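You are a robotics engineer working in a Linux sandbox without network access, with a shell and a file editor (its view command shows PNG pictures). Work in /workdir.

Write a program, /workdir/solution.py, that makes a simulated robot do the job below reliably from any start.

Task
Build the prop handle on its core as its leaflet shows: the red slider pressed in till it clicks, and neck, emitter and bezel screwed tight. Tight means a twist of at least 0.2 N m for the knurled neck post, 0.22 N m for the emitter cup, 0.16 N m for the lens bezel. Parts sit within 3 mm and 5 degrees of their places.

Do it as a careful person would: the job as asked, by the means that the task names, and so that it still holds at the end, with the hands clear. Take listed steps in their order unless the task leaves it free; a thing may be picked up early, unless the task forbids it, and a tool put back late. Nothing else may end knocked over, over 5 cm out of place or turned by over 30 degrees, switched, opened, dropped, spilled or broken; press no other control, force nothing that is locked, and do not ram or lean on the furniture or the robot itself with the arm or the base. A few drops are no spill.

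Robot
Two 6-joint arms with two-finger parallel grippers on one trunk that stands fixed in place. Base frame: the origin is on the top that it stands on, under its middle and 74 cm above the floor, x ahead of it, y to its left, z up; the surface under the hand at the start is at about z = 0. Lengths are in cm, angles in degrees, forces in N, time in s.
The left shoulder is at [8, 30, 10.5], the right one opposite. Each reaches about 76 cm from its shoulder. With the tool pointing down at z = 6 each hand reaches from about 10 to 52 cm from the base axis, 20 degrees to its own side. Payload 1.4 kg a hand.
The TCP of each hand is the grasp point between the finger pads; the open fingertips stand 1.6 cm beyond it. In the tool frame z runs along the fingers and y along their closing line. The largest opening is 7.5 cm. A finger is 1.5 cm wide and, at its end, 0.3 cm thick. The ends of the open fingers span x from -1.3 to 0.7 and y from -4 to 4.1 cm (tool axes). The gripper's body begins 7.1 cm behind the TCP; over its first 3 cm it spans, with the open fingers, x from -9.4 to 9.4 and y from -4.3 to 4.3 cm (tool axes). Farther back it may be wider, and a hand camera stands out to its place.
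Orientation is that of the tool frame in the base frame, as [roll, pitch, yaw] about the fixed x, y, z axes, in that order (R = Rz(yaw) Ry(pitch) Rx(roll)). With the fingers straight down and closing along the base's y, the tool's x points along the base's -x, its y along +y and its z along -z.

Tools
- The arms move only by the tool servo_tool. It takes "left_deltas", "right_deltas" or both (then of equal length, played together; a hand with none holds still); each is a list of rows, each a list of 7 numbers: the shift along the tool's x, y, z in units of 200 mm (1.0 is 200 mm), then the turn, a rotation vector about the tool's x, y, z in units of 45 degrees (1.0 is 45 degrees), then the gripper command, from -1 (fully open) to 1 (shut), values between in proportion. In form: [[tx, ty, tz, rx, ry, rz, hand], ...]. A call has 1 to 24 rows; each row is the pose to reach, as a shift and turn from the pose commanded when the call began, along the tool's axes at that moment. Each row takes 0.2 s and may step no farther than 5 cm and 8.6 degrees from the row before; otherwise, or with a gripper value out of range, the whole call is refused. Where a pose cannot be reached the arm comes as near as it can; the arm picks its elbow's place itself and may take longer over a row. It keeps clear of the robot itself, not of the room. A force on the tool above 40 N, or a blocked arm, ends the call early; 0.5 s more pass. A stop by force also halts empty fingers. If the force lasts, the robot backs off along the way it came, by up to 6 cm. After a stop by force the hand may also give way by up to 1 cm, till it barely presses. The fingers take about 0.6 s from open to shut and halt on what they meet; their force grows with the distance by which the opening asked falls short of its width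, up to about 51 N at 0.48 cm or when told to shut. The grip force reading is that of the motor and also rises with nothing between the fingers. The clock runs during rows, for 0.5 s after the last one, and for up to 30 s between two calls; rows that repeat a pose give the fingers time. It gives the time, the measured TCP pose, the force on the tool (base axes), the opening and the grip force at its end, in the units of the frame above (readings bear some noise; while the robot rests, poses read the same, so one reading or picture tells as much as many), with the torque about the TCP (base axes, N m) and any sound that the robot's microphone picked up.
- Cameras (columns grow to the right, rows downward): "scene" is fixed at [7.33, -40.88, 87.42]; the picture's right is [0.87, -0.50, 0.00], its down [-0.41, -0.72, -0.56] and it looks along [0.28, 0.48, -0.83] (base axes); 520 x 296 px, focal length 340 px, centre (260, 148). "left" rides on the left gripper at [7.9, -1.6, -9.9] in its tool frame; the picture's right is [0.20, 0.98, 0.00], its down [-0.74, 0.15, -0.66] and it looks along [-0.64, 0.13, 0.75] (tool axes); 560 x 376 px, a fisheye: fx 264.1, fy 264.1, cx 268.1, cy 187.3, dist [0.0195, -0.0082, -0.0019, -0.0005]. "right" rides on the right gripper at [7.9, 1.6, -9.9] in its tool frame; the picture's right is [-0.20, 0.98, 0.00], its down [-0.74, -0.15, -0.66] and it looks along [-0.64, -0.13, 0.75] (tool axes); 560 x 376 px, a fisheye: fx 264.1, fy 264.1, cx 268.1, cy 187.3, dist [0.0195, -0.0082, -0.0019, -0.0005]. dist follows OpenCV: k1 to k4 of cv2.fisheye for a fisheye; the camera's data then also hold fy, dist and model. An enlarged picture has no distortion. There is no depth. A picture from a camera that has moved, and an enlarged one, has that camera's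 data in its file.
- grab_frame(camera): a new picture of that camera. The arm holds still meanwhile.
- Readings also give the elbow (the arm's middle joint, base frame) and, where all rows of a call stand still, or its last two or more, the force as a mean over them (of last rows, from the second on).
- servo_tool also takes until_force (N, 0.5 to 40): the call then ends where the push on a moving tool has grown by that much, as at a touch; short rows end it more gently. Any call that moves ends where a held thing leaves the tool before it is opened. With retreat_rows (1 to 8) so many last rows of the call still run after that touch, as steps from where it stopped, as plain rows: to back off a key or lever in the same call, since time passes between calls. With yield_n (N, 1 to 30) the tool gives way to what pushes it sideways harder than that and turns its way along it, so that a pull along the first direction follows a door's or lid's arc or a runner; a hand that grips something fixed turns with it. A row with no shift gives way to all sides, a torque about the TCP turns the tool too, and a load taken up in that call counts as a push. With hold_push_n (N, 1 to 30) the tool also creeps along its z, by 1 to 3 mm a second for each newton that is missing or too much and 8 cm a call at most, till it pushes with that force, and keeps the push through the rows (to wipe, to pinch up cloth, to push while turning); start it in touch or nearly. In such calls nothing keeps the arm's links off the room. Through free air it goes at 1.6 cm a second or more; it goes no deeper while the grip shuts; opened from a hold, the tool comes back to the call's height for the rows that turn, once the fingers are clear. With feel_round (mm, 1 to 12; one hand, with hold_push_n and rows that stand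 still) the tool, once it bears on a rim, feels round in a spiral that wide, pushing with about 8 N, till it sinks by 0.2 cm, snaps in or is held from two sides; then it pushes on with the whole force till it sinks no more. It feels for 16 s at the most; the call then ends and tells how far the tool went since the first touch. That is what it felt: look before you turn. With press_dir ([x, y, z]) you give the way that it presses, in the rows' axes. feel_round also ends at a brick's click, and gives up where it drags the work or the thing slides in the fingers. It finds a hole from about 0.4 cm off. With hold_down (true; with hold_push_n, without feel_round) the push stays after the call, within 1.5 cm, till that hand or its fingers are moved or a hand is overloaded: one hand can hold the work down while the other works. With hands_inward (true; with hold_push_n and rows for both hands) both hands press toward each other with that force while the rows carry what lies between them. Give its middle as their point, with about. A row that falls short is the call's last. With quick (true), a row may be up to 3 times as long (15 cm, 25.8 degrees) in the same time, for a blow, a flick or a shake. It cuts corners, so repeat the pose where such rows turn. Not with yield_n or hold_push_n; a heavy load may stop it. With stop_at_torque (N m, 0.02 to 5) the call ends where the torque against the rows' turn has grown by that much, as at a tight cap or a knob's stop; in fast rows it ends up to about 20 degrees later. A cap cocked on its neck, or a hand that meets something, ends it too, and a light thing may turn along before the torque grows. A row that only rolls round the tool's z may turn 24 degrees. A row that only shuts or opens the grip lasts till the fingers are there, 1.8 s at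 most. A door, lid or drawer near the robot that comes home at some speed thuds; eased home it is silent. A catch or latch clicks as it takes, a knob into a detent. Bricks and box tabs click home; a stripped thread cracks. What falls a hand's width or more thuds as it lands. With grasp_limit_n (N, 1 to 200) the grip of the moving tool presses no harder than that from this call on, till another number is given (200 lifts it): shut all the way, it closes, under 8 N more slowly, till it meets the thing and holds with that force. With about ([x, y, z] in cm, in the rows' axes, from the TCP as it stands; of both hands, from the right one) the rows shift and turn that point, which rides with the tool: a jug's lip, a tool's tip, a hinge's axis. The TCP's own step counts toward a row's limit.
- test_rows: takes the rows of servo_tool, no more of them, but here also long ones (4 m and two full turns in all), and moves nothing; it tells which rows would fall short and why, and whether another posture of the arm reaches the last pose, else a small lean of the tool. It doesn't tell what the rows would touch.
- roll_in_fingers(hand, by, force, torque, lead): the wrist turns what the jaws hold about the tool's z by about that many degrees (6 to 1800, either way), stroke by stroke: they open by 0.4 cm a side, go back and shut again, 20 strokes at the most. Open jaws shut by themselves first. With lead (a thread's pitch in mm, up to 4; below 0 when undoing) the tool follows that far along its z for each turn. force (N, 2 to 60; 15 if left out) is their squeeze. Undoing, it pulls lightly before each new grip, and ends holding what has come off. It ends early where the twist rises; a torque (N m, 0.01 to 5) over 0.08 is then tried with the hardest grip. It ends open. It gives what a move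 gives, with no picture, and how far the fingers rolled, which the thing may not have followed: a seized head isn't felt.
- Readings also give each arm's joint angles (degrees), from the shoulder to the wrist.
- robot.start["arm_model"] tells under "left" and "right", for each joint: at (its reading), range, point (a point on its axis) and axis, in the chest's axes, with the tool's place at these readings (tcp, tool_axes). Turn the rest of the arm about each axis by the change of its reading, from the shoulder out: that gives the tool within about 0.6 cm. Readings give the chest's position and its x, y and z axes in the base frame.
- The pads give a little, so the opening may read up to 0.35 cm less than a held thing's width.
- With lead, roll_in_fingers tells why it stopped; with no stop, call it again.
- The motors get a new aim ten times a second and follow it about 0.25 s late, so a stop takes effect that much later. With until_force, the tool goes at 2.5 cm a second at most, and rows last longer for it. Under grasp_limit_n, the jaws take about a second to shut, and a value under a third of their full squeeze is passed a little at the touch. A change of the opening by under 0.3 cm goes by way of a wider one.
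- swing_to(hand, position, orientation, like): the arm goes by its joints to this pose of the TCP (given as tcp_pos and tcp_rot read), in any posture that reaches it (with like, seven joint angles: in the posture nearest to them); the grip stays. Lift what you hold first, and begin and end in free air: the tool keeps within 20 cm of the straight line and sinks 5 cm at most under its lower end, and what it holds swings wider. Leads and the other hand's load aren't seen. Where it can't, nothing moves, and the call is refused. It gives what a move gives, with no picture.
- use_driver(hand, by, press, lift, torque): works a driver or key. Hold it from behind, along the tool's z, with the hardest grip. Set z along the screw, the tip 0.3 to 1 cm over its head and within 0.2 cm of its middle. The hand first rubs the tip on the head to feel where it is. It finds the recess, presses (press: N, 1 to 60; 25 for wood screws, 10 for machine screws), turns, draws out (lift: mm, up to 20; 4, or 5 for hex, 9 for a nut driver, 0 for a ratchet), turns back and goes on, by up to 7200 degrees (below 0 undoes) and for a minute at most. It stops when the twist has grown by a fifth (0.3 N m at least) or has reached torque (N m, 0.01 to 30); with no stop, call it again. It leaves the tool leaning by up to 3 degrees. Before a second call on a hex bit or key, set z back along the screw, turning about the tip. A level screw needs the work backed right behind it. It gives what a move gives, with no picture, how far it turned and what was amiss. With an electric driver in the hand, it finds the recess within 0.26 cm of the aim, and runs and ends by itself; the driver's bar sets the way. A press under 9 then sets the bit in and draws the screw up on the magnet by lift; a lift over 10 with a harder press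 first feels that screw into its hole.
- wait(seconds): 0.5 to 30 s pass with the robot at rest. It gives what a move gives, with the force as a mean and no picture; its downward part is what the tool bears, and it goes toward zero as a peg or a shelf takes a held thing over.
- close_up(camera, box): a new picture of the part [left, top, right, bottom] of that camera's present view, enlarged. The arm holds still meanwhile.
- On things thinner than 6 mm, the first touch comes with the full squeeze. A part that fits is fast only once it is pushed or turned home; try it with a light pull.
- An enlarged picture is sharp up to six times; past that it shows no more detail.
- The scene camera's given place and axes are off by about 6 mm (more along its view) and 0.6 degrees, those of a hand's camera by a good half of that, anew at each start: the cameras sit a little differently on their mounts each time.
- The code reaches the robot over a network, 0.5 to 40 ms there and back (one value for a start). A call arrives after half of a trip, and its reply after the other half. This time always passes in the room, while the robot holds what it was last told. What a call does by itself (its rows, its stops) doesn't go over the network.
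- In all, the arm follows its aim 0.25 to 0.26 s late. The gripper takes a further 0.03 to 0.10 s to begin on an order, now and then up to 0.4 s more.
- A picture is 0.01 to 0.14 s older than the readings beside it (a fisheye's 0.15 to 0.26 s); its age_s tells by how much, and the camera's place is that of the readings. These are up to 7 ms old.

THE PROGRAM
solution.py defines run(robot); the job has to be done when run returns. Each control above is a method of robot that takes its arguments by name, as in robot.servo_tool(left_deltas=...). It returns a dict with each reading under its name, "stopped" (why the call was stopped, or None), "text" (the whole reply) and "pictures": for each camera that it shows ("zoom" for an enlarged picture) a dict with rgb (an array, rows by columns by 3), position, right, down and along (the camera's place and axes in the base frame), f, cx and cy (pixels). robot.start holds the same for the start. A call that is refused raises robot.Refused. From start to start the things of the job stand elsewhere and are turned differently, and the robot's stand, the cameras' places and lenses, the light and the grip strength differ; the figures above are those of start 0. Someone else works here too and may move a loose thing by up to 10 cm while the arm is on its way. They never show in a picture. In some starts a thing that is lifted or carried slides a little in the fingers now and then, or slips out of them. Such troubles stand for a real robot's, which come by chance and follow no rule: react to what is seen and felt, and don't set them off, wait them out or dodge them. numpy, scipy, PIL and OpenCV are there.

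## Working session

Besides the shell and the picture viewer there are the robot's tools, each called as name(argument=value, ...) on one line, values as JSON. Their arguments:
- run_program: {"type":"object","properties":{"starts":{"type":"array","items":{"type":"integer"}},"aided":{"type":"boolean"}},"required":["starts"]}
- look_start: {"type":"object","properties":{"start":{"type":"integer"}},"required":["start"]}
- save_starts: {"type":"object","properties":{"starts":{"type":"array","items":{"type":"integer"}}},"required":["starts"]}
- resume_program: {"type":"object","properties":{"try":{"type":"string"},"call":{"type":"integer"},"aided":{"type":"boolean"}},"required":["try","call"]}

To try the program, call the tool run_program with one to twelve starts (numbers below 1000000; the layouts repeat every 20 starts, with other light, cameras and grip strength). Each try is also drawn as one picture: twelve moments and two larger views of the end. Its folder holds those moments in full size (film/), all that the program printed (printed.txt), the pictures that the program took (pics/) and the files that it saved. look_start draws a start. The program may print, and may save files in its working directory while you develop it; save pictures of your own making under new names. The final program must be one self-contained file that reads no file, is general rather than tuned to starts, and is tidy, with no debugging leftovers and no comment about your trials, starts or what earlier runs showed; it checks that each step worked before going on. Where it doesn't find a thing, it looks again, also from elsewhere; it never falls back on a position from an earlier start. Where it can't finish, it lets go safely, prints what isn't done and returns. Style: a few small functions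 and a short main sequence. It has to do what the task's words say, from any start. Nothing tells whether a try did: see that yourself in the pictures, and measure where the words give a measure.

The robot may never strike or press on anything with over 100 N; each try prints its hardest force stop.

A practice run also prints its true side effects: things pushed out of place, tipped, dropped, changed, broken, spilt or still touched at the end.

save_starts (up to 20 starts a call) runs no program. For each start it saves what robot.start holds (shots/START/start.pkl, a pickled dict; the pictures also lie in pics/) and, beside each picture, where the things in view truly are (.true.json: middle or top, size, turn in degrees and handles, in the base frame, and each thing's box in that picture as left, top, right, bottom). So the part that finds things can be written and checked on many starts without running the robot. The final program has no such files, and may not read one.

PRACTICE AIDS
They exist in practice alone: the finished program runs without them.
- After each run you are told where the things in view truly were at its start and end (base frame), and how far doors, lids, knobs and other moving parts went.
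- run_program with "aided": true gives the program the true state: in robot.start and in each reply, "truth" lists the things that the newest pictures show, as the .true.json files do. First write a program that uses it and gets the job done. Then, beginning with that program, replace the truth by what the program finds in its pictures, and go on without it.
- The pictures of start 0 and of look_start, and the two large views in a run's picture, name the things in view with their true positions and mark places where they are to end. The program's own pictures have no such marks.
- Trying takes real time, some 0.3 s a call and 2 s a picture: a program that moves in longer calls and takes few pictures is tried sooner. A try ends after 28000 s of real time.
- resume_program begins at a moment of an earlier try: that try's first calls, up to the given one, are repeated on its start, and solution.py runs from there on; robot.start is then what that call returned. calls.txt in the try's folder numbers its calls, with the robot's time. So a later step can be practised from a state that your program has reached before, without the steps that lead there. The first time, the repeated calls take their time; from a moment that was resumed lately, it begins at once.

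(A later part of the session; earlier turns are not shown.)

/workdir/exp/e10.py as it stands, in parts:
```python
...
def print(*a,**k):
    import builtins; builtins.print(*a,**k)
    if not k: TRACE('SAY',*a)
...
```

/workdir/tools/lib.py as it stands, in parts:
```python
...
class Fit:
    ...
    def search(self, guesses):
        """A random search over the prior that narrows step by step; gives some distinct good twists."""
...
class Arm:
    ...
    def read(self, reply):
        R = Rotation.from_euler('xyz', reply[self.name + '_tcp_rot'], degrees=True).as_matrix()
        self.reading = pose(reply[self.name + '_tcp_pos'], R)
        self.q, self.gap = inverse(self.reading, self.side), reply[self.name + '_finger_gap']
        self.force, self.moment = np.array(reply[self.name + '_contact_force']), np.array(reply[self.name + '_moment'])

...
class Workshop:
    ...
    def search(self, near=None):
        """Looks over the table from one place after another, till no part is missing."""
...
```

```bash
cd /workdir; for s in 46; do sed -n '/test turn/,$p' runs/040_start$s/trace.txt | grep -v 'fit [0-9]* belt' | cut -c1-230 | head -120; done
```

```text
[63] SAY test turn
[64] servo_tool l 1  t 160.3 p [28.3, -0.71, 11.79] F [0.2, -0.7, -0.1] M [0.04, -0.02, 0.01] gap 4.43 0.1 |  
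[65] servo_tool l 7  t 162.2 p [26.46, 3.08, 14.34] F [0.5, -0.9, 0.5] M [-0.02, -0.02, 0.0] gap 4.43 0.1 |  
[66] fit 28 2 bodies s=0.71 x=[ 0.04 -0.11 -0.  ] [-0.05 -0.02 -0.02] cpu 0.2
[67] fit 149 2 bodies s=0.80 x=[0.16 0.04 0.02] [ 0.18 -0.08 -0.09] cpu 0.1
[68] servo_tool l 16  t 188.3 p [21.21, 7.18, 13.16] F [0.5, 0.7, 0.0] M [0.01, 0.02, 0.0] gap 7.51 0.0 |  
[68] TRAVEL left [21.54  6.99 12.85] -50 cpu 0.1
[69] fit 270 2 bodies s=0.72 x=[ 0.06 -0.03  0.  ] [0.   0.03 0.05] cpu 0.1
[70] servo_tool r 24  t 207.6 p [17.88, -9.96, 13.97] F [-0.8, -0.2, 0.9] M [-0.02, -0.01, -0.05] gap 7.49 0.1 |  
[70] TRAVEL right [ 17.89 -10.43  13.85] 40 cpu 0.1
[71] fit 391 2 bodies s=0.68 x=[ 0.07 -0.04  0.01] [-0.15 -0.01 -0.07] cpu 0.1
[71] SAY Mishap: the belt ring does not sit on the stack as it should.
[71] CHOOSE belt ring left heading -91 lean 55 cpu 0.2
[71] PICK belt ring left [28.6  -1.34  3.86] tilt 0 heading -91 slant 55 lean 55
[72] servo_tool l 23  t 227.1 p [28.29, -0.18, 8.98] F [-0.6, 0.4, -0.6] M [0.03, 0.0, 0.0] gap 5.0 0.1 |  
[72] TRAVEL left [28.6  -0.44  8.56] -91 cpu 0.2
[73] fit 512 22 bodies s=0.61 x=[-0.08 -0.05  0.01] [-0.04  0.07  0.01] cpu 0.4
[75] servo_tool l 3  t 228.9 p [28.4, -0.41, 6.26] F [0.9, -0.3, 0.2] M [-0.01, 0.0, 0.0] gap 5.0 0.0 |  
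[76] servo_tool l 4 {'until_force': 8} t 230.3 p [28.3, -0.28, 5.03] F [-1.1, 0.9, 0.2] M [-0.03, -0.02, -0.01] gap 5.0 0.1 |  
[77] servo_tool l 2  t 231.2 p [28.42, -0.41, 5.01] F [-1.0, 0.5, 1.6] M [0.0, 0.02, 0.0] gap 5.0 0.2 |  
[78] servo_tool l 2  t 232.1 p [28.34, -0.4, 5.01] F [-0.4, 1.2, 0.7] M [-0.02, 0.02, -0.01] gap 5.0 0.0 |  
[79] servo_tool l 2  t 233.1 p [28.35, -0.4, 5.0] F [-0.1, 0.5, 0.6] M [-0.02, -0.03, -0.01] gap 5.0 0.0 |  
[80] servo_tool l 2  t 234.0 p [28.33, -0.38, 5.0] F [0.4, 0.1, 3.1] M [0.02, 0.02, -0.02] gap 5.0 0.2 |  
[81] servo_tool l 1 {'grasp_limit_n': 200} t 235.5 p [28.28, -0.42, 5.02] F [0.9, -0.7, 2.0] M [0.02, 0.02, -0.01] gap 3.59 57.0 |  
[82] servo_tool r 9  t 237.9 p [19.17, -6.42, 12.56] F [-0.3, 0.7, 0.3] M [-0.02, 0.02, -0.04] gap 7.49 0.1 |  
[82] TRAVEL right [19.09 -6.93 12.61] 30 cpu 0.1
[83] servo_tool l 2  t 238.9 p [28.39, -0.42, 5.09] F [2.7, -3.7, -3.0] M [-0.11, 0.01, -0.1] gap 3.59 57.0 |  
[84] servo_tool l 2  t 239.8 p [28.39, -0.41, 5.09] F [2.4, -2.5, -2.9] M [-0.06, -0.05, -0.06] gap 3.59 56.7 |  
[85] fit 514 core s=0.81 x=[ 0.07 -0.15 -0.02] [-0.03  0.07  0.02] cpu 0.1
[86] fit 516 core s=0.57 x=[-0.07 -0.14 -0.03] [-0.23 -0.    0.  ] cpu 0.1
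[86] MEASURE belt ring seen 1 change [-0.07 -0.09 -0.44] [-1.98  0.53 -0.16] at [0.02 0.04 3.17] tilt 1.9 ([28.5, -1.8, 3.9], -89.0, 0)
[87] servo_tool l 2  t 241.2 p [28.39, -0.47, 5.24] F [3.1, -5.7, -9.3] M [-0.38, 0.19, -0.45] gap 3.59 57.0 |  
[88] servo_tool l 2  t 242.2 p [28.37, -0.42, 5.32] F [3.3, -7.4, -14.6] M [-0.4, 0.06, -0.46] gap 3.59 56.9 |  
[89] servo_tool l 2  t 243.1 p [28.38, -0.4, 5.36] F [5.1, -10.1, -14.6] M [-0.39, 0.03, -0.45] gap 3.59 57.4 |  
[90] servo_tool l 2  t 244.1 p [28.39, -0.37, 5.56] F [2.5, -5.2, -11.5] M [-0.2, -0.12, -0.16] gap 3.59 57.0 |  
[91] servo_tool l 2  t 245.0 p [28.39, -0.37, 5.57] F [1.4, -4.6, -10.6] M [-0.21, -0.12, -0.15] gap 3.59 57.0 |  
[92] fit 518 core s=0.79 x=[ 0.05 -0.05  0.  ] [-0.02 -0.01  0.02] cpu 0.1
[93] fit 520 core s=0.54 x=[-0.03 -0.04 -0.  ] [ 0.    0.03 -0.01] cpu 0.1
[93] MEASURE belt ring seen 1 change [ 0.19 -0.07  0.37] [-0.23 -0.23 -2.99] at [0.2  0.14 3.9 ] tilt 0.4 ([28.5, -1.8, 4.2], -90.0, 1)
[94] servo_tool l 2  t 247.1 p [28.14, -0.26, 5.57] F [0.3, 0.0, -4.3] M [-0.03, -0.24, 0.22] gap 3.41 56.5 |  
[95] servo_tool l 2  t 248.0 p [28.03, -0.29, 5.47] F [0.2, 2.7, 2.1] M [0.03, -0.1, 0.19] gap 3.41 57.0 |  
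[96] servo_tool l 2  t 249.0 p [28.03, -0.31, 5.42] F [-2.9, 6.0, 5.7] M [0.09, -0.17, 0.38] gap 3.41 56.1 |  
[97] servo_tool l 2  t 249.9 p [28.0, -0.32, 5.38] F [-2.5, 8.8, 7.5] M [0.1, -0.16, 0.41] gap 3.41 56.2 |  
[98] servo_tool l 2  t 250.8 p [28.0, -0.34, 5.36] F [-6.2, 13.0, 9.3] M [0.0, -0.38, 0.51] gap 3.41 56.0 |  
[99] fit 522 core s=0.43 x=[-0.09 -0.03  0.03] [-0.03  0.15 -0.04] cpu 0.1
[100] fit 524 core s=0.41 x=[ 0.01 -0.05  0.  ] [ 0.08  0.04 -0.06] cpu 0.1
[100] MEASURE belt ring seen 1 change [-0.06  0.34 -0.57] [-1.38  1.25  0.86] at [-0.13  0.52  3.24] tilt 2.3 ([28.4, -1.8, 4.1], -90.0, 2)
[101] servo_tool l 2  t 252.3 p [27.99, -0.43, 5.44] F [-0.8, 6.7, 0.3] M [-0.17, -0.16, 0.54] gap 3.39 56.7 |  
[102] servo_tool l 2  t 253.2 p [28.01, -0.45, 5.44] F [-3.8, 8.2, 0.6] M [-0.37, -0.26, 0.92] gap 3.4 56.1 |  
[103] servo_tool l 2  t 254.1 p [27.97, -0.51, 5.49] F [-2.2, 8.9, -0.7] M [-0.42, -0.25, 1.0] gap 3.4 56.4 |  
[104] servo_tool l 2  t 255.1 p [27.98, -0.52, 5.54] F [-1.0, 5.8, 0.3] M [-0.34, -0.16, 0.92] gap 3.4 56.2 |  
[105] servo_tool l 2  t 256.0 p [27.98, -0.51, 5.52] F [-0.5, 7.0, -1.3] M [-0.39, -0.12, 0.92] gap 3.4 56.6 |  
[106] fit 526 core s=0.80 x=[-0.12 -0.3   0.19] [-0.22 -0.1  -0.17] cpu 0.1
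[107] fit 528 core s=0.36 x=[ 0.08 -0.04  0.07] [ 0.03 -0.11 -0.1 ] cpu 0.1
[107] MEASURE belt ring seen 1 change [ 0.01  0.67 -0.14] [ 0.61 -0.97  1.06] at [-0.16  1.15  3.17] tilt 2.3 ([28.4, -1.9, 4.0], -90.0, 2)
[108] servo_tool l 2  t 258.1 p [27.97, -0.54, 5.47] F [1.1, 18.9, 8.1] M [-0.02, 0.11, 0.12] gap 3.24 56.8 |  
[109] servo_tool l 2  t 259.0 p [27.99, -0.56, 5.46] F [-1.5, 26.3, 11.9] M [0.07, 0.06, 0.0] gap 3.24 56.5 |  
[110] servo_tool l 2  t 259.9 p [27.98, -1.43, 5.69] F [0.7, 15.1, 2.2] M [0.2, 0.05, 0.03] gap 3.23 55.4 |  
[111] servo_tool l 2  t 260.9 p [28.01, -1.42, 5.71] F [0.5, 14.3, 2.6] M [0.23, 0.06, 0.01] gap 3.23 55.8 |  
[112] servo_tool l 2  t 261.8 p [28.01, -1.42, 5.71] F [-0.1, 15.8, 1.9] M [0.23, -0.03, 0.03] gap 3.23 55.5 |  
[113] fit 530 core s=0.28 x=[-0.38 -0.04 -0.01] [ 0.02  0.07 -0.21] cpu 0.1
[114] fit 532 core s=0.40 x=[ 0.02 -0.05 -0.01] [-0.02 -0.   -0.05] cpu 0.1
[114] MEASURE belt ring seen 1 change [ 0.24 -1.    0.5 ] [ 0.05 -0.18 -0.2 ] at [ 0.1  -0.87  3.84] tilt 0.6 ([28.4, -2.8, 4.1], -87.0, 1)
[115] servo_tool l 2  t 263.4 p [28.05, -1.27, 5.74] F [2.3, 7.1, -2.6] M [0.15, 0.01, 0.08] gap 3.23 55.2 |  
[116] servo_tool l 2  t 264.3 p [28.04, -1.23, 6.14] F [1.8, 6.2, -1.1] M [0.16, 0.04, 0.03] gap 3.23 55.3 |  
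[117] servo_tool l 2  t 265.2 p [28.07, -1.14, 6.3] F [0.8, 3.4, -1.9] M [0.14, -0.01, 0.06] gap 3.23 55.2 |  
[118] servo_tool l 2  t 266.2 p [28.07, -1.09, 6.29] F [0.7, 1.9, -1.1] M [0.08, 0.05, 0.03] gap 3.23 55.6 |  
[119] servo_tool l 4 {'until_force': 5} t 267.5 p [28.04, -1.13, 6.09] F [-0.2, 2.6, -0.1] M [0.0, -0.01, -0.03] gap 3.23 55.6 |  
[120] servo_tool l 2  t 268.5 p [28.03, -1.13, 6.38] F [1.0, 1.2, -1.6] M [0.03, 0.01, 0.0] gap 3.23 55.0 |  
[121] servo_tool l 2  t 269.4 p [28.03, -1.13, 6.39] F [0.4, 1.7, -1.5] M [-0.01, -0.01, 0.01] gap 3.23 55.5 |  
[122] fit 534 core s=0.26 x=[-0.37 -0.08  0.03] [-0.03  0.13 -0.24] cpu 0.1
[123] fit 536 core s=0.26 x=[ 0.04 -0.04  0.03] [ 0.03 -0.04 -0.07] cpu 0.1
[123] MEASURE belt ring seen 0 change [-0.  0.  0.] [-0. -0.  0.] at [ 0.09 -0.77  4.59] tilt 2.2 ([28.4, -2.8, 5.0], -89.0, 2)
[124] servo_tool l 2  t 271.1 p [28.04, -1.03, 6.2] F [0.5, 1.1, -0.4] M [0.01, 0.01, -0.03] gap 3.23 55.5 |  
[125] servo_tool l 2  t 272.1 p [28.11, -0.89, 5.99] F [0.8, -0.9, 0.6] M [0.02, -0.01, 0.03] gap 3.23 55.4 |  
[126] servo_tool l 2  t 273.0 p [28.13, -0.75, 5.81] F [-0.3, -1.4, -1.2] M [0.03, -0.02, 0.0] gap 3.23 55.9 |  
[127] servo_tool l 2  t 273.9 p [28.1, -0.74, 5.76] F [1.0, -1.0, -0.3] M [-0.02, 0.06, 0.01] gap 3.23 55.9 |  
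[128] servo_tool l 2  t 274.9 p [28.1, -0.74, 5.76] F [0.3, -2.2, 0.0] M [0.01, -0.02, -0.01] gap 3.23 55.6 |  
[129] fit 538 core s=0.48 x=[-0.26 -0.02 -0.02] [ 0.03  0.1  -0.16] cpu 0.1
[130] fit 540 core s=0.66 x=[0.01 0.09 0.07] [ 0.02 -0.1   0.05] cpu 0.1
[130] MEASURE belt ring seen 1 change [-0.05 -0.42 -0.89] [-0.93 -0.23 -1.18] at [ 0.11 -0.78  3.09] tilt 2.2 ([28.4, -2.6, 4.5], -88.0, 2)
[131] servo_tool l 2  t 276.5 p [28.2, -0.63, 6.73] F [1.9, -5.6, -2.5] M [-0.12, -0.02, 0.01] gap 3.23 56.1 |  
[132] servo_tool l 2  t 277.5 p [28.16, -0.61, 6.82] F [2.2, -5.6, -0.9] M [-0.14, -0.02, -0.02] gap 3.23 56.1 |  
[133] servo_tool l 2  t 278.4 p [28.19, -0.56, 6.85] F [0.1, -7.7, -3.3] M [-0.26, -0.05, -0.01] gap 3.23 56.3 |  
[134] servo_tool l 2  t 279.4 p [28.18, -0.49, 6.88] F [1.2, -9.9, -4.0] M [-0.24, -0.07, -0.01] gap 3.23 55.3 |  
[135] servo_tool l 2  t 280.3 p [28.18, -0.49, 6.89] F [2.2, -9.4, -3.1] M [-0.27, -0.09, 0.02] gap 3.23 55.4 |  
[136] fit 542 core s=0.35 x=[-0.18 -0.04 -0.13] [ 0.1   0.07 -0.12] cpu 0.1
[137] fit 544 core s=0.26 x=[-0.07  0.14  0.01] [0.07 0.03 0.13] cpu 0.1
[137] MEASURE belt ring seen 0 change [ 0.  0. -0.] [-0.  0. -0.] at [ 0.15 -0.44  4.11] tilt 1.3 ([28.4, -2.5, 5.6], -87.0, 1)
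[138] servo_tool l 2  t 281.8 p [28.17, -0.44, 6.9] F [2.9, -10.1, -3.0] M [-0.27, -0.07, 0.0] gap 3.23 55.2 |  
[139] servo_tool l 2  t 282.7 p [28.19, -0.38, 6.87] F [2.6, -12.9, -4.7] M [-0.41, -0.08, 0.04] gap 3.23 55.9 |  
[140] servo_tool l 2  t 283.7 p [28.14, -0.38, 6.82] F [1.5, -8.2, -1.3] M [-0.32, -0.06, 0.02] gap 3.23 55.5 |  
[141] servo_tool l 2  t 284.6 p [28.12, -0.36, 6.82] F [2.7, -9.1, -1.0] M [-0.27, -0.06, 0.03] gap 3.23 55.3 |  
[142] servo_tool l 2  t 285.6 p [28.12, -0.36, 6.81] F [1.8, -9.6, -0.7] M [-0.32, -0.03, -0.01] gap 3.23 55.0 |  
[143] fit 546 core s=0.49 x=[-0.14 -0.1  -0.08] [ 0.04 -0.04 -0.13] cpu 0.1
[144] fit 548 core s=0.25 x=[-0.07  0.15  0.02] [0.08 0.03 0.14] cpu 0.1
[144] MEASURE belt ring seen 0 change [-0.  0.  0.] [-0.  0. -0.] at [ 0.12 -0.3   4.05] tilt 1.0 ([28.4, -2.5, 5.7], -87.0, 1)
[145] servo_tool l 2  t 287.1 p [28.1, -0.34, 6.77] F [2.0, -9.6, -0.6] M [-0.36, -0.05, 0.02] gap 3.23 55.3 |  
[146] servo_tool l 2  t 288.1 p [28.09, -0.33, 6.76] F [2.0, -12.0, -1.0] M [-0.37, -0.04, 0.02] gap 3.23 55.1 |  
[147] servo_tool l 2  t 289.0 p [28.11, -0.32, 6.75] F [0.6, -12.1, -1.6] M [-0.39, -0.08, 0.05] gap 3.23 56.0 |  
[148] servo_tool l 2  t 289.9 p [28.06, -0.35, 6.71] F [2.1, -9.7, 0.9] M [-0.34, -0.04, -0.02] gap 3.23 55.0 |  
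[149] servo_tool l 2  t 290.9 p [28.06, -0.35, 6.71] F [2.4, -8.2, 0.6] M [-0.37, -0.08, -0.01] gap 3.23 55.5 |  
[150] fit 550 core s=0.48 x=[-0.2  -0.06 -0.15] [ 0.11  0.04 -0.14] cpu 0.1
[151] fit 552 core s=0.24 x=[-0.07  0.14  0.02] [0.08 0.03 0.13] cpu 0.1
[151] MEASURE belt ring seen 0 change [-0. -0. -0.] [ 0. -0.  0.] at [ 0.06 -0.27  3.96] tilt 0.7 ([28.4, -2.5, 5.6], -87.0, 1)
[152] servo_tool l 2  t 292.7 p [28.09, -0.32, 6.67] F [1.5, -10.0, 3.0] M [-0.36, -0.07, -0.01] gap 3.23 55.3 |  
[153] servo_tool l 2  t 293.6 p [28.09, -0.3, 6.66] F [2.3, -12.4, 1.9] M [-0.34, 0.0, -0.03] gap 3.23 55.6 |  
[154] servo_tool l 2  t 294.6 p [28.07, -0.34, 6.67] F [2.3, -12.8, -1.6] M [-0.46, -0.07, -0.01] gap 3.23 55.4 |  
[155] servo_tool l 2  t 295.5 p [28.1, -0.29, 6.66] F [2.1, -14.0, 0.6] M [-0.44, -0.03, 0.02] gap 3.23 55.8 |  
[155] SAY Mishap: the belt ring is not to be seen in the hand.
[156] servo_tool l 1  t 296.4 p [27.2, 1.76, 5.06] F [0.6, -1.5, 6.7] M [-0.05, -0.13, 0.0] gap 4.4 0.1 |  
[157] servo_tool l 8  t 298.6 p [24.99, 9.4, 5.94] F [0.0, -0.1, 0.2] M [0.03, -0.01, 0.03] gap 4.41 0.0 |  
[158] servo_tool r 24  t 304.4 p [28.36, -29.2, 18.03] F [0.3, 0.5, -2.2] M [0.01, -0.02, -0.03] gap 7.49 0.1 |  
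[159] servo_tool r 4  t 305.7 p [26.21, -31.33, 16.89] F [-0.6, 1.0, -0.8] M [0.0, -0.03, 0.0] gap 7.49 0.0 |  
[159] TRAVEL right [ 26. -32.  17.] 0 cpu 0.5
[160] servo_tool l 20  t 310.4 p [24.12, 14.53, 13.77] F [-1.0, 0.4, 0.0] M [-0.03, 0.03, 0.02] gap 7.48 0.0 |  
[160] TRAVEL left [25.03 13.58 14.  ] -87 cpu 0.2
[161] fit 554 21 bodies s=0.62 x=[-0.05 -0.39 -0.1 ] [-0.78  0.18 -0.12] cpu 0.5
[162] servo_tool l 13  t 315.2 p [20.71, 11.73, 14.09] F [-1.0, 0.2, 0.2] M [0.0, -0.03, -0.01] gap 7.48 0.1 |  
[162] TRAVEL left [21.29 11.6  14.  ] -37 cpu 0.1
```

```bash
cd /workdir && for s in 94; do sed -n '/test turn/,$p' runs/040_start$s/trace.txt | grep -v 'fit [0-9]* belt' | cut -c1-200 | head -90; done
```

```text
[70] SAY test turn
[71] servo_tool l 1  t 158.9 p [32.42, 4.19, 11.61] F [-0.2, -0.7, 0.9] M [0.02, -0.02, -0.02] gap 4.42 0.1 |  
[72] servo_tool l 7  t 160.8 p [29.01, 7.08, 14.08] F [1.0, -1.3, 0.7] M [-0.01, -0.01, -0.02] gap 4.42 0.1 |  
[73] fit 32 2 bodies s=0.72 x=[ 0.06 -0.05  0.01] [-0.1   0.08  0.03] cpu 0.1
[74] fit 153 2 bodies s=0.88 x=[0.08 0.02 0.  ] [ 0.01 -0.06 -0.03] cpu 0.1
[75] servo_tool l 15  t 186.3 p [25.77, 12.16, 13.45] F [0.5, -0.7, 0.1] M [-0.04, 0.01, -0.02] gap 7.52 0.1 |  
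[75] TRAVEL left [25.79 12.57 12.85] -50 cpu 0.1
[76] fit 274 2 bodies s=0.79 x=[ 0.05 -0.07 -0.05] [-0.03  0.11  0.01] cpu 0.1
[77] servo_tool r 22  t 205.6 p [22.8, -4.25, 14.55] F [0.2, 0.4, 1.1] M [-0.03, 0.0, -0.02] gap 7.49 0.0 |  
[77] TRAVEL right [22.14 -4.86 13.85] 40 cpu 0.1
[78] fit 395 2 bodies s=0.71 x=[ 0.02 -0.06  0.08] [-0.06  0.02 -0.08] cpu 0.1
[78] SAY Mishap: the belt ring does not sit on the stack as it should.
[78] CHOOSE belt ring left heading -38 lean 55 cpu 0.1
[79] servo_tool r 24  t 226.2 p [27.37, -31.47, 16.87] F [1.4, 0.8, -0.6] M [-0.01, -0.06, -0.04] gap 7.49 0.0 |  
[80] servo_tool r 1  t 226.9 p [26.75, -32.32, 16.98] F [0.0, 0.4, -1.5] M [-0.01, -0.01, -0.03] gap 7.49 0.1 |  
[80] TRAVEL right [ 26. -32.  17.] 0 cpu 0.2
[80] PICK belt ring left [32.83  4.14  3.88] tilt 0 heading -38 slant 55 lean 55
[81] servo_tool l 16  t 230.8 p [32.15, 4.33, 9.06] F [-0.1, 0.7, -0.4] M [-0.01, 0.01, -0.02] gap 4.99 0.0 |  
[81] TRAVEL left [32.1   4.68  8.57] -38 cpu 0.1
[82] fit 516 22 bodies s=0.65 x=[-0.02 -0.06  0.04] [-0.1   0.03  0.17] cpu 0.6
[84] servo_tool l 3  t 232.8 p [32.26, 4.21, 6.35] F [-0.1, 0.0, 0.0] M [-0.01, 0.01, 0.03] gap 4.99 0.0 |  
[85] servo_tool l 4 {'until_force': 8} t 234.1 p [32.33, 4.2, 5.13] F [-1.1, 0.0, 2.0] M [0.03, 0.0, 0.02] gap 4.99 0.0 |  
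[86] servo_tool l 2  t 235.0 p [32.31, 4.14, 5.12] F [-0.2, 0.4, 0.1] M [0.01, 0.01, 0.01] gap 4.99 0.0 |  
[87] servo_tool l 1 {'grasp_limit_n': 200} t 236.4 p [32.46, 4.07, 5.26] F [2.5, -1.4, 0.1] M [0.15, -0.1, -0.21] gap 3.37 59.5 |  
[88] servo_tool r 24  t 242.0 p [25.23, -6.56, 14.84] F [0.0, -0.1, -0.2] M [-0.02, -0.01, -0.04] gap 7.49 0.1 |  
[89] servo_tool r 7  t 243.9 p [21.53, -2.33, 14.73] F [-0.2, 0.1, 0.8] M [0.01, 0.02, 0.02] gap 7.49 0.0 |  
[89] TRAVEL right [20.74 -2.86 13.63] 30 cpu 0.2
[90] servo_tool l 4  t 245.2 p [32.59, 4.33, 5.56] F [-0.3, 0.0, -0.3] M [-0.02, -0.02, 0.03] gap 3.25 52.6 |  
[91] servo_tool l 2  t 246.1 p [32.59, 4.33, 5.56] F [0.0, -0.2, 0.0] M [0.0, -0.01, 0.02] gap 3.25 52.7 |  
[92] fit 518 core s=0.90 x=[ 0.08 -0.1   0.01] [-0.03 -0.05 -0.01] cpu 0.1
[93] fit 520 core s=0.00 x=[-0. -0. -0.] [-0.  0.  0.] cpu 0.0
[93] MEASURE belt ring seen 1 change [-0.1   0.62 -0.56] [ 0.05 -0.82  1.27] at [-0.19  0.62  3.19] tilt 0.8 ([33.5, 3.1, 4.0], -90.0, 1)
[94] servo_tool l 2  t 247.5 p [32.62, 4.13, 5.73] F [-1.3, 1.7, -0.7] M [-0.01, 0.0, 0.02] gap 3.25 52.0 |  
[95] servo_tool l 2  t 248.4 p [32.59, 4.08, 5.74] F [-1.4, 2.6, 0.8] M [0.05, 0.01, -0.02] gap 3.25 52.9 |  
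[96] servo_tool l 2  t 249.4 p [32.61, 4.04, 5.76] F [-1.5, 4.1, 0.3] M [0.01, -0.03, 0.03] gap 3.25 52.9 |  
[97] servo_tool l 2  t 250.3 p [32.61, 4.02, 5.76] F [-1.5, 4.4, -0.1] M [0.08, -0.01, -0.01] gap 3.25 52.6 |  
[98] servo_tool l 2  t 251.2 p [32.61, 4.02, 5.76] F [-1.2, 4.6, 0.9] M [0.05, 0.03, 0.0] gap 3.25 52.6 |  
[99] fit 522 core s=0.72 x=[-0.01 -0.28  0.22] [-0.28 -0.09 -0.11] cpu 0.1
[100] fit 524 core s=0.00 x=[0. 0. 0.] [0. 0. 0.] cpu 0.0
[100] MEASURE belt ring seen 0 change [-0. -0.  0.] [-0. -0. -0.] at [-0.2   0.33  3.35] tilt 1.1 ([33.6, 3.0, 4.1], -91.0, 2)
[101] servo_tool l 2  t 252.7 p [32.61, 3.99, 5.81] F [-0.7, 4.2, -0.4] M [0.05, 0.07, 0.02] gap 3.25 51.8 |  
[102] servo_tool l 2  t 253.6 p [32.64, 3.99, 5.85] F [-3.2, 5.2, -1.0] M [0.05, 0.0, 0.04] gap 3.25 53.0 |  
[103] servo_tool l 2  t 254.6 p [32.63, 3.98, 5.89] F [-1.8, 6.2, -2.8] M [0.04, 0.0, 0.01] gap 3.25 52.0 |  
[104] servo_tool l 2  t 255.5 p [32.64, 3.98, 5.88] F [-2.8, 6.2, 1.2] M [0.05, 0.03, 0.04] gap 3.25 53.0 |  
[105] servo_tool l 2  t 256.4 p [32.64, 3.98, 5.88] F [-3.7, 5.7, 0.6] M [0.09, 0.06, -0.01] gap 3.23 51.6 |  
[106] fit 526 core s=0.69 x=[-0.07 -0.24  0.01] [-0.08  0.   -0.14] cpu 0.1
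[107] fit 528 core s=0.00 x=[0. 0. 0.] [0. 0. 0.] cpu 0.0
[107] MEASURE belt ring seen 0 change [ 0.  0. -0.] [-0.  0. -0.] at [-0.19  0.27  3.45] tilt 0.9 ([33.6, 3.0, 4.2], -91.0, 2)
[108] servo_tool l 2  t 257.8 p [32.67, 3.98, 5.94] F [-3.2, 6.5, -2.0] M [0.06, 0.02, 0.04] gap 3.23 52.9 |  
[109] servo_tool l 2  t 258.7 p [32.65, 3.94, 5.95] F [-4.6, 9.6, -0.6] M [0.09, 0.04, 0.02] gap 3.23 52.4 |  
[110] servo_tool l 2  t 259.7 p [32.66, 3.94, 5.94] F [-5.0, 10.1, -0.2] M [0.07, 0.03, 0.02] gap 3.23 52.7 |  
[111] servo_tool l 2  t 260.6 p [32.64, 3.93, 5.92] F [-3.6, 10.1, 2.4] M [0.14, 0.05, 0.04] gap 3.23 52.5 |  
[112] servo_tool l 2  t 261.5 p [32.64, 3.93, 5.91] F [-3.3, 8.8, 1.0] M [0.13, 0.09, 0.01] gap 3.23 52.4 |  
[113] fit 530 core s=0.58 x=[-0.09 -0.21  0.01] [-0.04 -0.03 -0.15] cpu 0.1
[114] fit 532 core s=0.00 x=[0. 0. 0.] [0. 0. 0.] cpu 0.0
[114] MEASURE belt ring seen 0 change [ 0. -0.  0.] [-0. -0.  0.] at [-0.15  0.21  3.5 ] tilt 0.6 ([33.6, 3.0, 4.2], -91.0, 2)
[115] servo_tool l 2  t 262.9 p [32.65, 3.9, 5.95] F [-4.2, 11.5, 2.7] M [0.14, 0.01, 0.03] gap 3.23 52.0 |  
[116] servo_tool l 2  t 263.9 p [32.67, 3.9, 5.98] F [-5.4, 9.6, -0.8] M [0.06, 0.06, 0.0] gap 3.23 52.0 |  
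[117] servo_tool l 2  t 264.8 p [32.65, 3.87, 5.98] F [-4.7, 11.1, 0.6] M [0.13, 0.06, 0.0] gap 3.23 52.6 |  
[118] servo_tool l 2  t 265.7 p [32.67, 3.88, 5.96] F [-5.4, 11.2, 1.0] M [0.12, 0.06, 0.04] gap 3.23 52.8 |  
[119] servo_tool l 2  t 266.6 p [32.67, 3.88, 5.96] F [-5.8, 11.0, 0.8] M [0.17, 0.08, 0.03] gap 3.23 52.2 |  
[120] fit 534 core s=0.58 x=[-0.1  -0.19  0.01] [-0.02 -0.03 -0.14] cpu 0.1
[121] fit 536 core s=0.00 x=[0. 0. 0.] [0. 0. 0.] cpu 0.0
[121] MEASURE belt ring seen 0 change [-0.  0.  0.] [-0.  0. -0.] at [-0.12  0.18  3.54] tilt 0.6 ([33.6, 3.0, 4.2], -91.0, 2)
[122] servo_tool l 2  t 268.0 p [32.67, 3.88, 5.96] F [-6.0, 12.5, 1.0] M [0.12, 0.05, 0.04] gap 3.23 52.7 |  
[123] servo_tool l 2  t 269.0 p [32.68, 3.86, 5.98] F [-6.7, 13.0, 0.4] M [0.08, 0.05, 0.02] gap 3.23 51.9 |  
[124] servo_tool l 2  t 269.9 p [32.67, 3.87, 5.99] F [-3.7, 9.5, -0.2] M [0.18, 0.09, 0.01] gap 3.23 52.7 |  
[125] servo_tool l 2  t 270.8 p [32.69, 3.86, 6.01] F [-5.8, 12.2, -1.6] M [0.13, 0.08, 0.04] gap 3.23 52.5 |  
[125] SAY Mishap: the belt ring is not to be seen in the hand.
[126] servo_tool l 1  t 271.7 p [33.34, 2.63, 7.62] F [-2.8, 4.8, -5.0] M [-0.61, -0.32, 0.04] gap 4.44 0.0 |  
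[127] servo_tool l 7  t 273.7 p [31.91, 4.54, 13.05] F [0.6, -0.6, -0.7] M [0.03, -0.04, -0.02] gap 4.44 0.1 |  
[128] fit 538 2 bodies s=0.68 x=[ 0.04  0.04 -0.04] [0.03 0.1  0.06] cpu 0.1
[128] SEAT belt ring -0.6 ([33.5, 3.1, 3.9], -91.0, 0)
[128] MOUNT collar 273.7 cpu 109 wall 341
[128] CHOOSE collar left heading 18 lean 40 cpu 0.3
[128] PICK collar left [41.46 30.07  2.5 ] tilt 0 heading 18 slant 40 lean 40
[129] servo_tool l 24  t 297.6 p [42.7, 28.5, 7.86] F [-0.6, 0.5, -0.1] M [0.02, -0.05, 0.0] gap 5.42 0.1 |  
[130] servo_tool l 3  t 298.7 p [42.7, 28.5, 7.86] F [-1.8, 0.7, -0.5] M [-0.02, -0.01, 0.0] gap 5.42 0.1 |  
[130] TRAVEL left [40.79 29.85  7.34] 18 cpu 1.5
[131] fit 659 22 bodies s=0.72 x=[-0.15  0.03 -0.02] [0.09 0.13 0.1 ] cpu 0.3
[132] fit 660 collar s=0.68 x=[-0.15  0.01  0.02] [0.13 0.02 0.  ] cpu 0.1
[133] servo_tool l 4  t 300.6 p [41.89, 29.22, 4.62] F [0.0, 0.0, -0.2] M [-0.03, 0.02, 0.0] gap 5.42 0.1 |  
[134] servo_tool l 4 {'until_force': 8} t 301.9 p [41.65, 29.58, 3.4] F [-0.2, 0.1, 0.4] M [-0.01, 0.03, -0.01] gap 5.42 0.1 |  
[135] servo_tool l 2  t 302.8 p [41.45, 29.68, 3.33] F [1.2, 0.8, -0.3] M [-0.01, 0.0, 0.0] gap 5.42 0.1 |  
[136] servo_tool l 1 {'grasp_limit_n': 200} t 304.2 p [41.5, 29.73, 3.32] F [-0.3, 0.1, 0.2] M [0.01, 0.01, 0.0] gap 3.72 59.7 |  
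[137] servo_tool l 3  t 305.4 p [41.5, 29.8, 5.02] F [0.4, -0.7, -0.5] M [-0.02, -0.03, 0.03] gap 3.72 59.9 |  
[138] servo_tool l 3  t 306.5 p [41.55, 29.79, 9.1] F [0.6, 0.1, -0.6] M [0.01, 0.0, -0.01] gap 3.72 59.6 |  
[139] servo_tool l 21  t 311.7 p [32.73, 4.47, 23.55] F [0.4, 1.2, -0.2] M [0.02, 0.02, -0.01] gap 3.72 60.2 |  
[139] TRAVEL left [32.38  4.61 22.86] -44 cpu 0.5
[140] servo_tool r 16  t 315.5 p [23.03, -4.62, 29.69] F [0.6, -0.3, -1.5] M [0.03, -0.04, 0.03] gap 7.49 0.0 |  
```

```bash
cd /workdir && export OMP_NUM_THREADS=1 OPENBLAS_NUM_THREADS=1 && grep -ho "heard:.*" runs/039_*/trace.txt | sort | uniq -c; python3 - <<'EOF'
import re,glob,numpy as np
F=[]
for f in glob.glob('/workdir/runs/039_start8*/trace.txt')+glob.glob('/workdir/runs/034_*/trace.txt'):
    L=open(f).read().split('\n')
    for a,b in zip(L,L[1:]):
        if 'TRAVEL' in b or 'fit' in b:
            m=re.search(r'servo_tool.* F \[([^\]]*)\]',a)
            if m: F.append(np.linalg.norm(eval(m.group(1))))
print(len(F),np.percentile(F,[50,90,99,99.7,100]))
EOF
sed -n '/test trouble/,$p' runs/040_start94/trace.txt | cut -c1-200 | head -30;  grep -B14 'test trouble' runs/040_start94/trace.txt | cut -c1-200
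```

```text
      3 heard: snap
      1 heard: thud stopped in row 11 (left hand): the held thing left the tool; the commanded pose is now the measured one
975 [1.2083046  2.10570139 3.63628927 4.04753362 4.46654229]
[468] SAY Mishap: test trouble after leading down.
[469] servo_tool r 1  t 834.5 p [31.29, 3.34, 19.51] F [-1.5, 0.2, -0.6] M [0.01, -0.01, 0.01] gap 1.8 0.0 |  
[470] servo_tool r 7  t 836.4 p [31.88, -1.16, 21.78] F [0.0, 0.3, -0.8] M [-0.01, 0.02, -0.01] gap 1.8 0.0 |  
[471] fit 1398 12 bodies s=0.53 x=[-0.07 -0.08 -0.01] [ 0.01 -0.15  0.11] cpu 0.3
[471] fit 1399 slider s=0.62 x=[ 0.04 -0.02 -0.45] [ 0.02 -0.06 -2.39] cpu 0.1
[472] fit 1400 12 bodies s=0.59 x=[ 0.11  0.05 -0.03] [ 0.03  0.18 -0.09] cpu 0.3
[472] fit 1401 slider s=0.75 x=[-0.02 -0.04 -0.43] [ 0.01 -0.01 -0.18] cpu 0.1
[473] servo_tool r 20  t 842.0 p [26.06, -5.64, 27.03] F [1.1, 0.4, 0.4] M [0.02, 0.05, 0.0] gap 7.5 0.0 |  
[473] TRAVEL right [24.93 -5.68 26.5 ] 60 cpu 0.1
[474] fit 1402 12 bodies s=0.55 x=[-0.02 -0.06  0.01] [-0.04 -0.04  0.15] cpu 0.3
[474] fit 1403 slider s=0.79 x=[-0.03 -0.02 -0.44] [-0.04 -0.01 -0.91] cpu 0.1
[475] servo_tool l 11  t 845.2 p [18.36, 10.45, 27.8] F [-0.6, 0.4, 0.0] M [0.0, 0.01, 0.02] gap 7.45 0.0 |  
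[475] TRAVEL left [18.31 10.84 27.5 ] -30 cpu 0.1
[476] fit 1404 12 bodies s=0.61 x=[ 0.12  0.03 -0.04] [ 0.08  0.09 -0.14] cpu 0.3
[476] fit 1405 slider s=0.80 x=[-0.04 -0.04 -0.42] [0.15 0.03 0.9 ] cpu 0.1
[477] servo_tool r 20  t 850.3 p [27.87, -3.54, 14.32] F [-0.4, -0.8, -1.5] M [-0.01, -0.03, 0.01] gap 7.5 0.1 |  
[477] TRAVEL right [27.06 -3.85 14.  ] 39 cpu 0.1
[478] fit 1406 21 bodies s=0.67 x=[ 0.02  0.05 -0.07] [ 0.08 -0.12  0.05] cpu 0.6
[479] servo_tool r 11  t 854.6 p [31.68, -5.33, 14.28] F [-0.2, -1.5, -0.6] M [-0.04, 0.01, -0.02] gap 7.5 0.0 |  
[479] TRAVEL right [30.86 -5.69 14.  ] 89 cpu 0.1
[480] fit 1407 21 bodies s=0.62 x=[ 0.04  0.07 -0.05] [ 0.13 -0.14  0.01] cpu 0.5
[481] servo_tool r 18  t 860.2 p [21.51, -14.67, 14.97] F [-0.8, 0.9, 0.2] M [0.01, 0.02, 0.01] gap 7.5 0.1 |  
[481] TRAVEL right [ 20.52 -14.77  15.  ] 20 cpu 0.1
[482] fit 1408 21 bodies s=0.70 x=[-0.02  0.   -0.01] [0.02 0.06 0.09] cpu 0.4
[483] servo_tool r 11  t 864.4 p [25.43, -18.87, 15.07] F [-0.2, 0.0, -0.2] M [-0.03, 0.0, -0.02] gap 7.5 0.2 |  
[483] TRAVEL right [ 24.52 -18.77  15.  ] 75 cpu 0.0
[484] fit 1409 21 bodies s=0.66 x=[ 0.03  0.01 -0.  ] [ 0.15 -0.13 -0.08] cpu 0.4
[485] servo_tool r 11  t 868.3 p [27.44, -18.83, 13.32] F [0.6, -0.3, 0.3] M [0.02, -0.02, -0.01] gap 7.5 0.1 |  
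[485] TRAVEL right [ 26.52 -18.77  13.  ] 115 cpu 0.0
[486] fit 1410 21 bodies s=0.66 x=[0.04 0.07 0.01] [ 0.22 -0.09  0.13] cpu 0.4
[459] MEASURE slider seen 2 change [ 0.07  0.15 -0.01] [-0.12  0.1   0.33] at [-2.35 -0.08 17.76] tilt 0.3 
[460] servo_tool r 2  t 825.5 p [31.15, 3.53, 21.65] F [0.9, 0.9, 1.2] M [-0.01, -0.01, 0.0] gap 0.6 60.8 |  
[461] servo_tool r 2  t 826.4 p [31.17, 3.5, 21.7] F [-1.4, -0.7, -1.7] M [0.04, -0.01, 0.02] gap 0.6 60.3 |  
[462] servo_tool r 2  t 827.4 p [31.19, 3.49, 21.74] F [-0.7, -0.3, -1.1] M [-0.02, 0.0, 0.02] gap 0.6 60.7 |  
[463] fit 1394 11 bodies s=0.47 x=[-0.05 -0.13  0.07] [-0.1  -0.04 -0.09] cpu 0.3
[463] fit 1395 slider s=0.72 x=[-0.06  0.05  0.01] [0.77 0.11 0.16] cpu 0.1
[464] fit 1396 11 bodies s=0.62 x=[0.12 0.05 0.  ] [-0.03  0.29 -0.09] cpu 0.3
[464] fit 1397 slider s=0.87 x=[ 0.12 -0.04 -0.04] [-0.66 -0.97 -0.16] cpu 0.1
[464] MEASURE slider seen 2 change [-0.05  0.04  0.02] [-0.04  0.03  0.03] at [-2.48 -0.22 17.58] tilt 0.1 
[465] servo_tool r 2  t 829.1 p [31.21, 3.44, 21.71] F [0.5, 0.8, 0.2] M [-0.03, 0.01, 0.05] gap 0.6 60.1 |  
[466] servo_tool r 2  t 830.0 p [31.27, 3.39, 21.69] F [0.0, -0.4, 0.2] M [0.03, 0.0, 0.01] gap 0.6 60.1 |  
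[467] servo_tool r 10 {'until_force': 5} t 832.5 p [31.22, 3.44, 19.73] F [0.9, 1.0, -0.1] M [-0.03, -0.01, 0.02] gap 0.6 60.0 |  
[468] servo_tool r 1 {'until_force': 5} t 833.3 p [31.27, 3.36, 19.49] F [-0.4, -0.7, -0.3] M [0.02, 0.0, -0.02] gap 0.6 60.4 |  
[468] DOWN slider [-0.   -0.07  0.12] (0.1, 0.9)
[468] SAY Mishap: test trouble after leading down.
```

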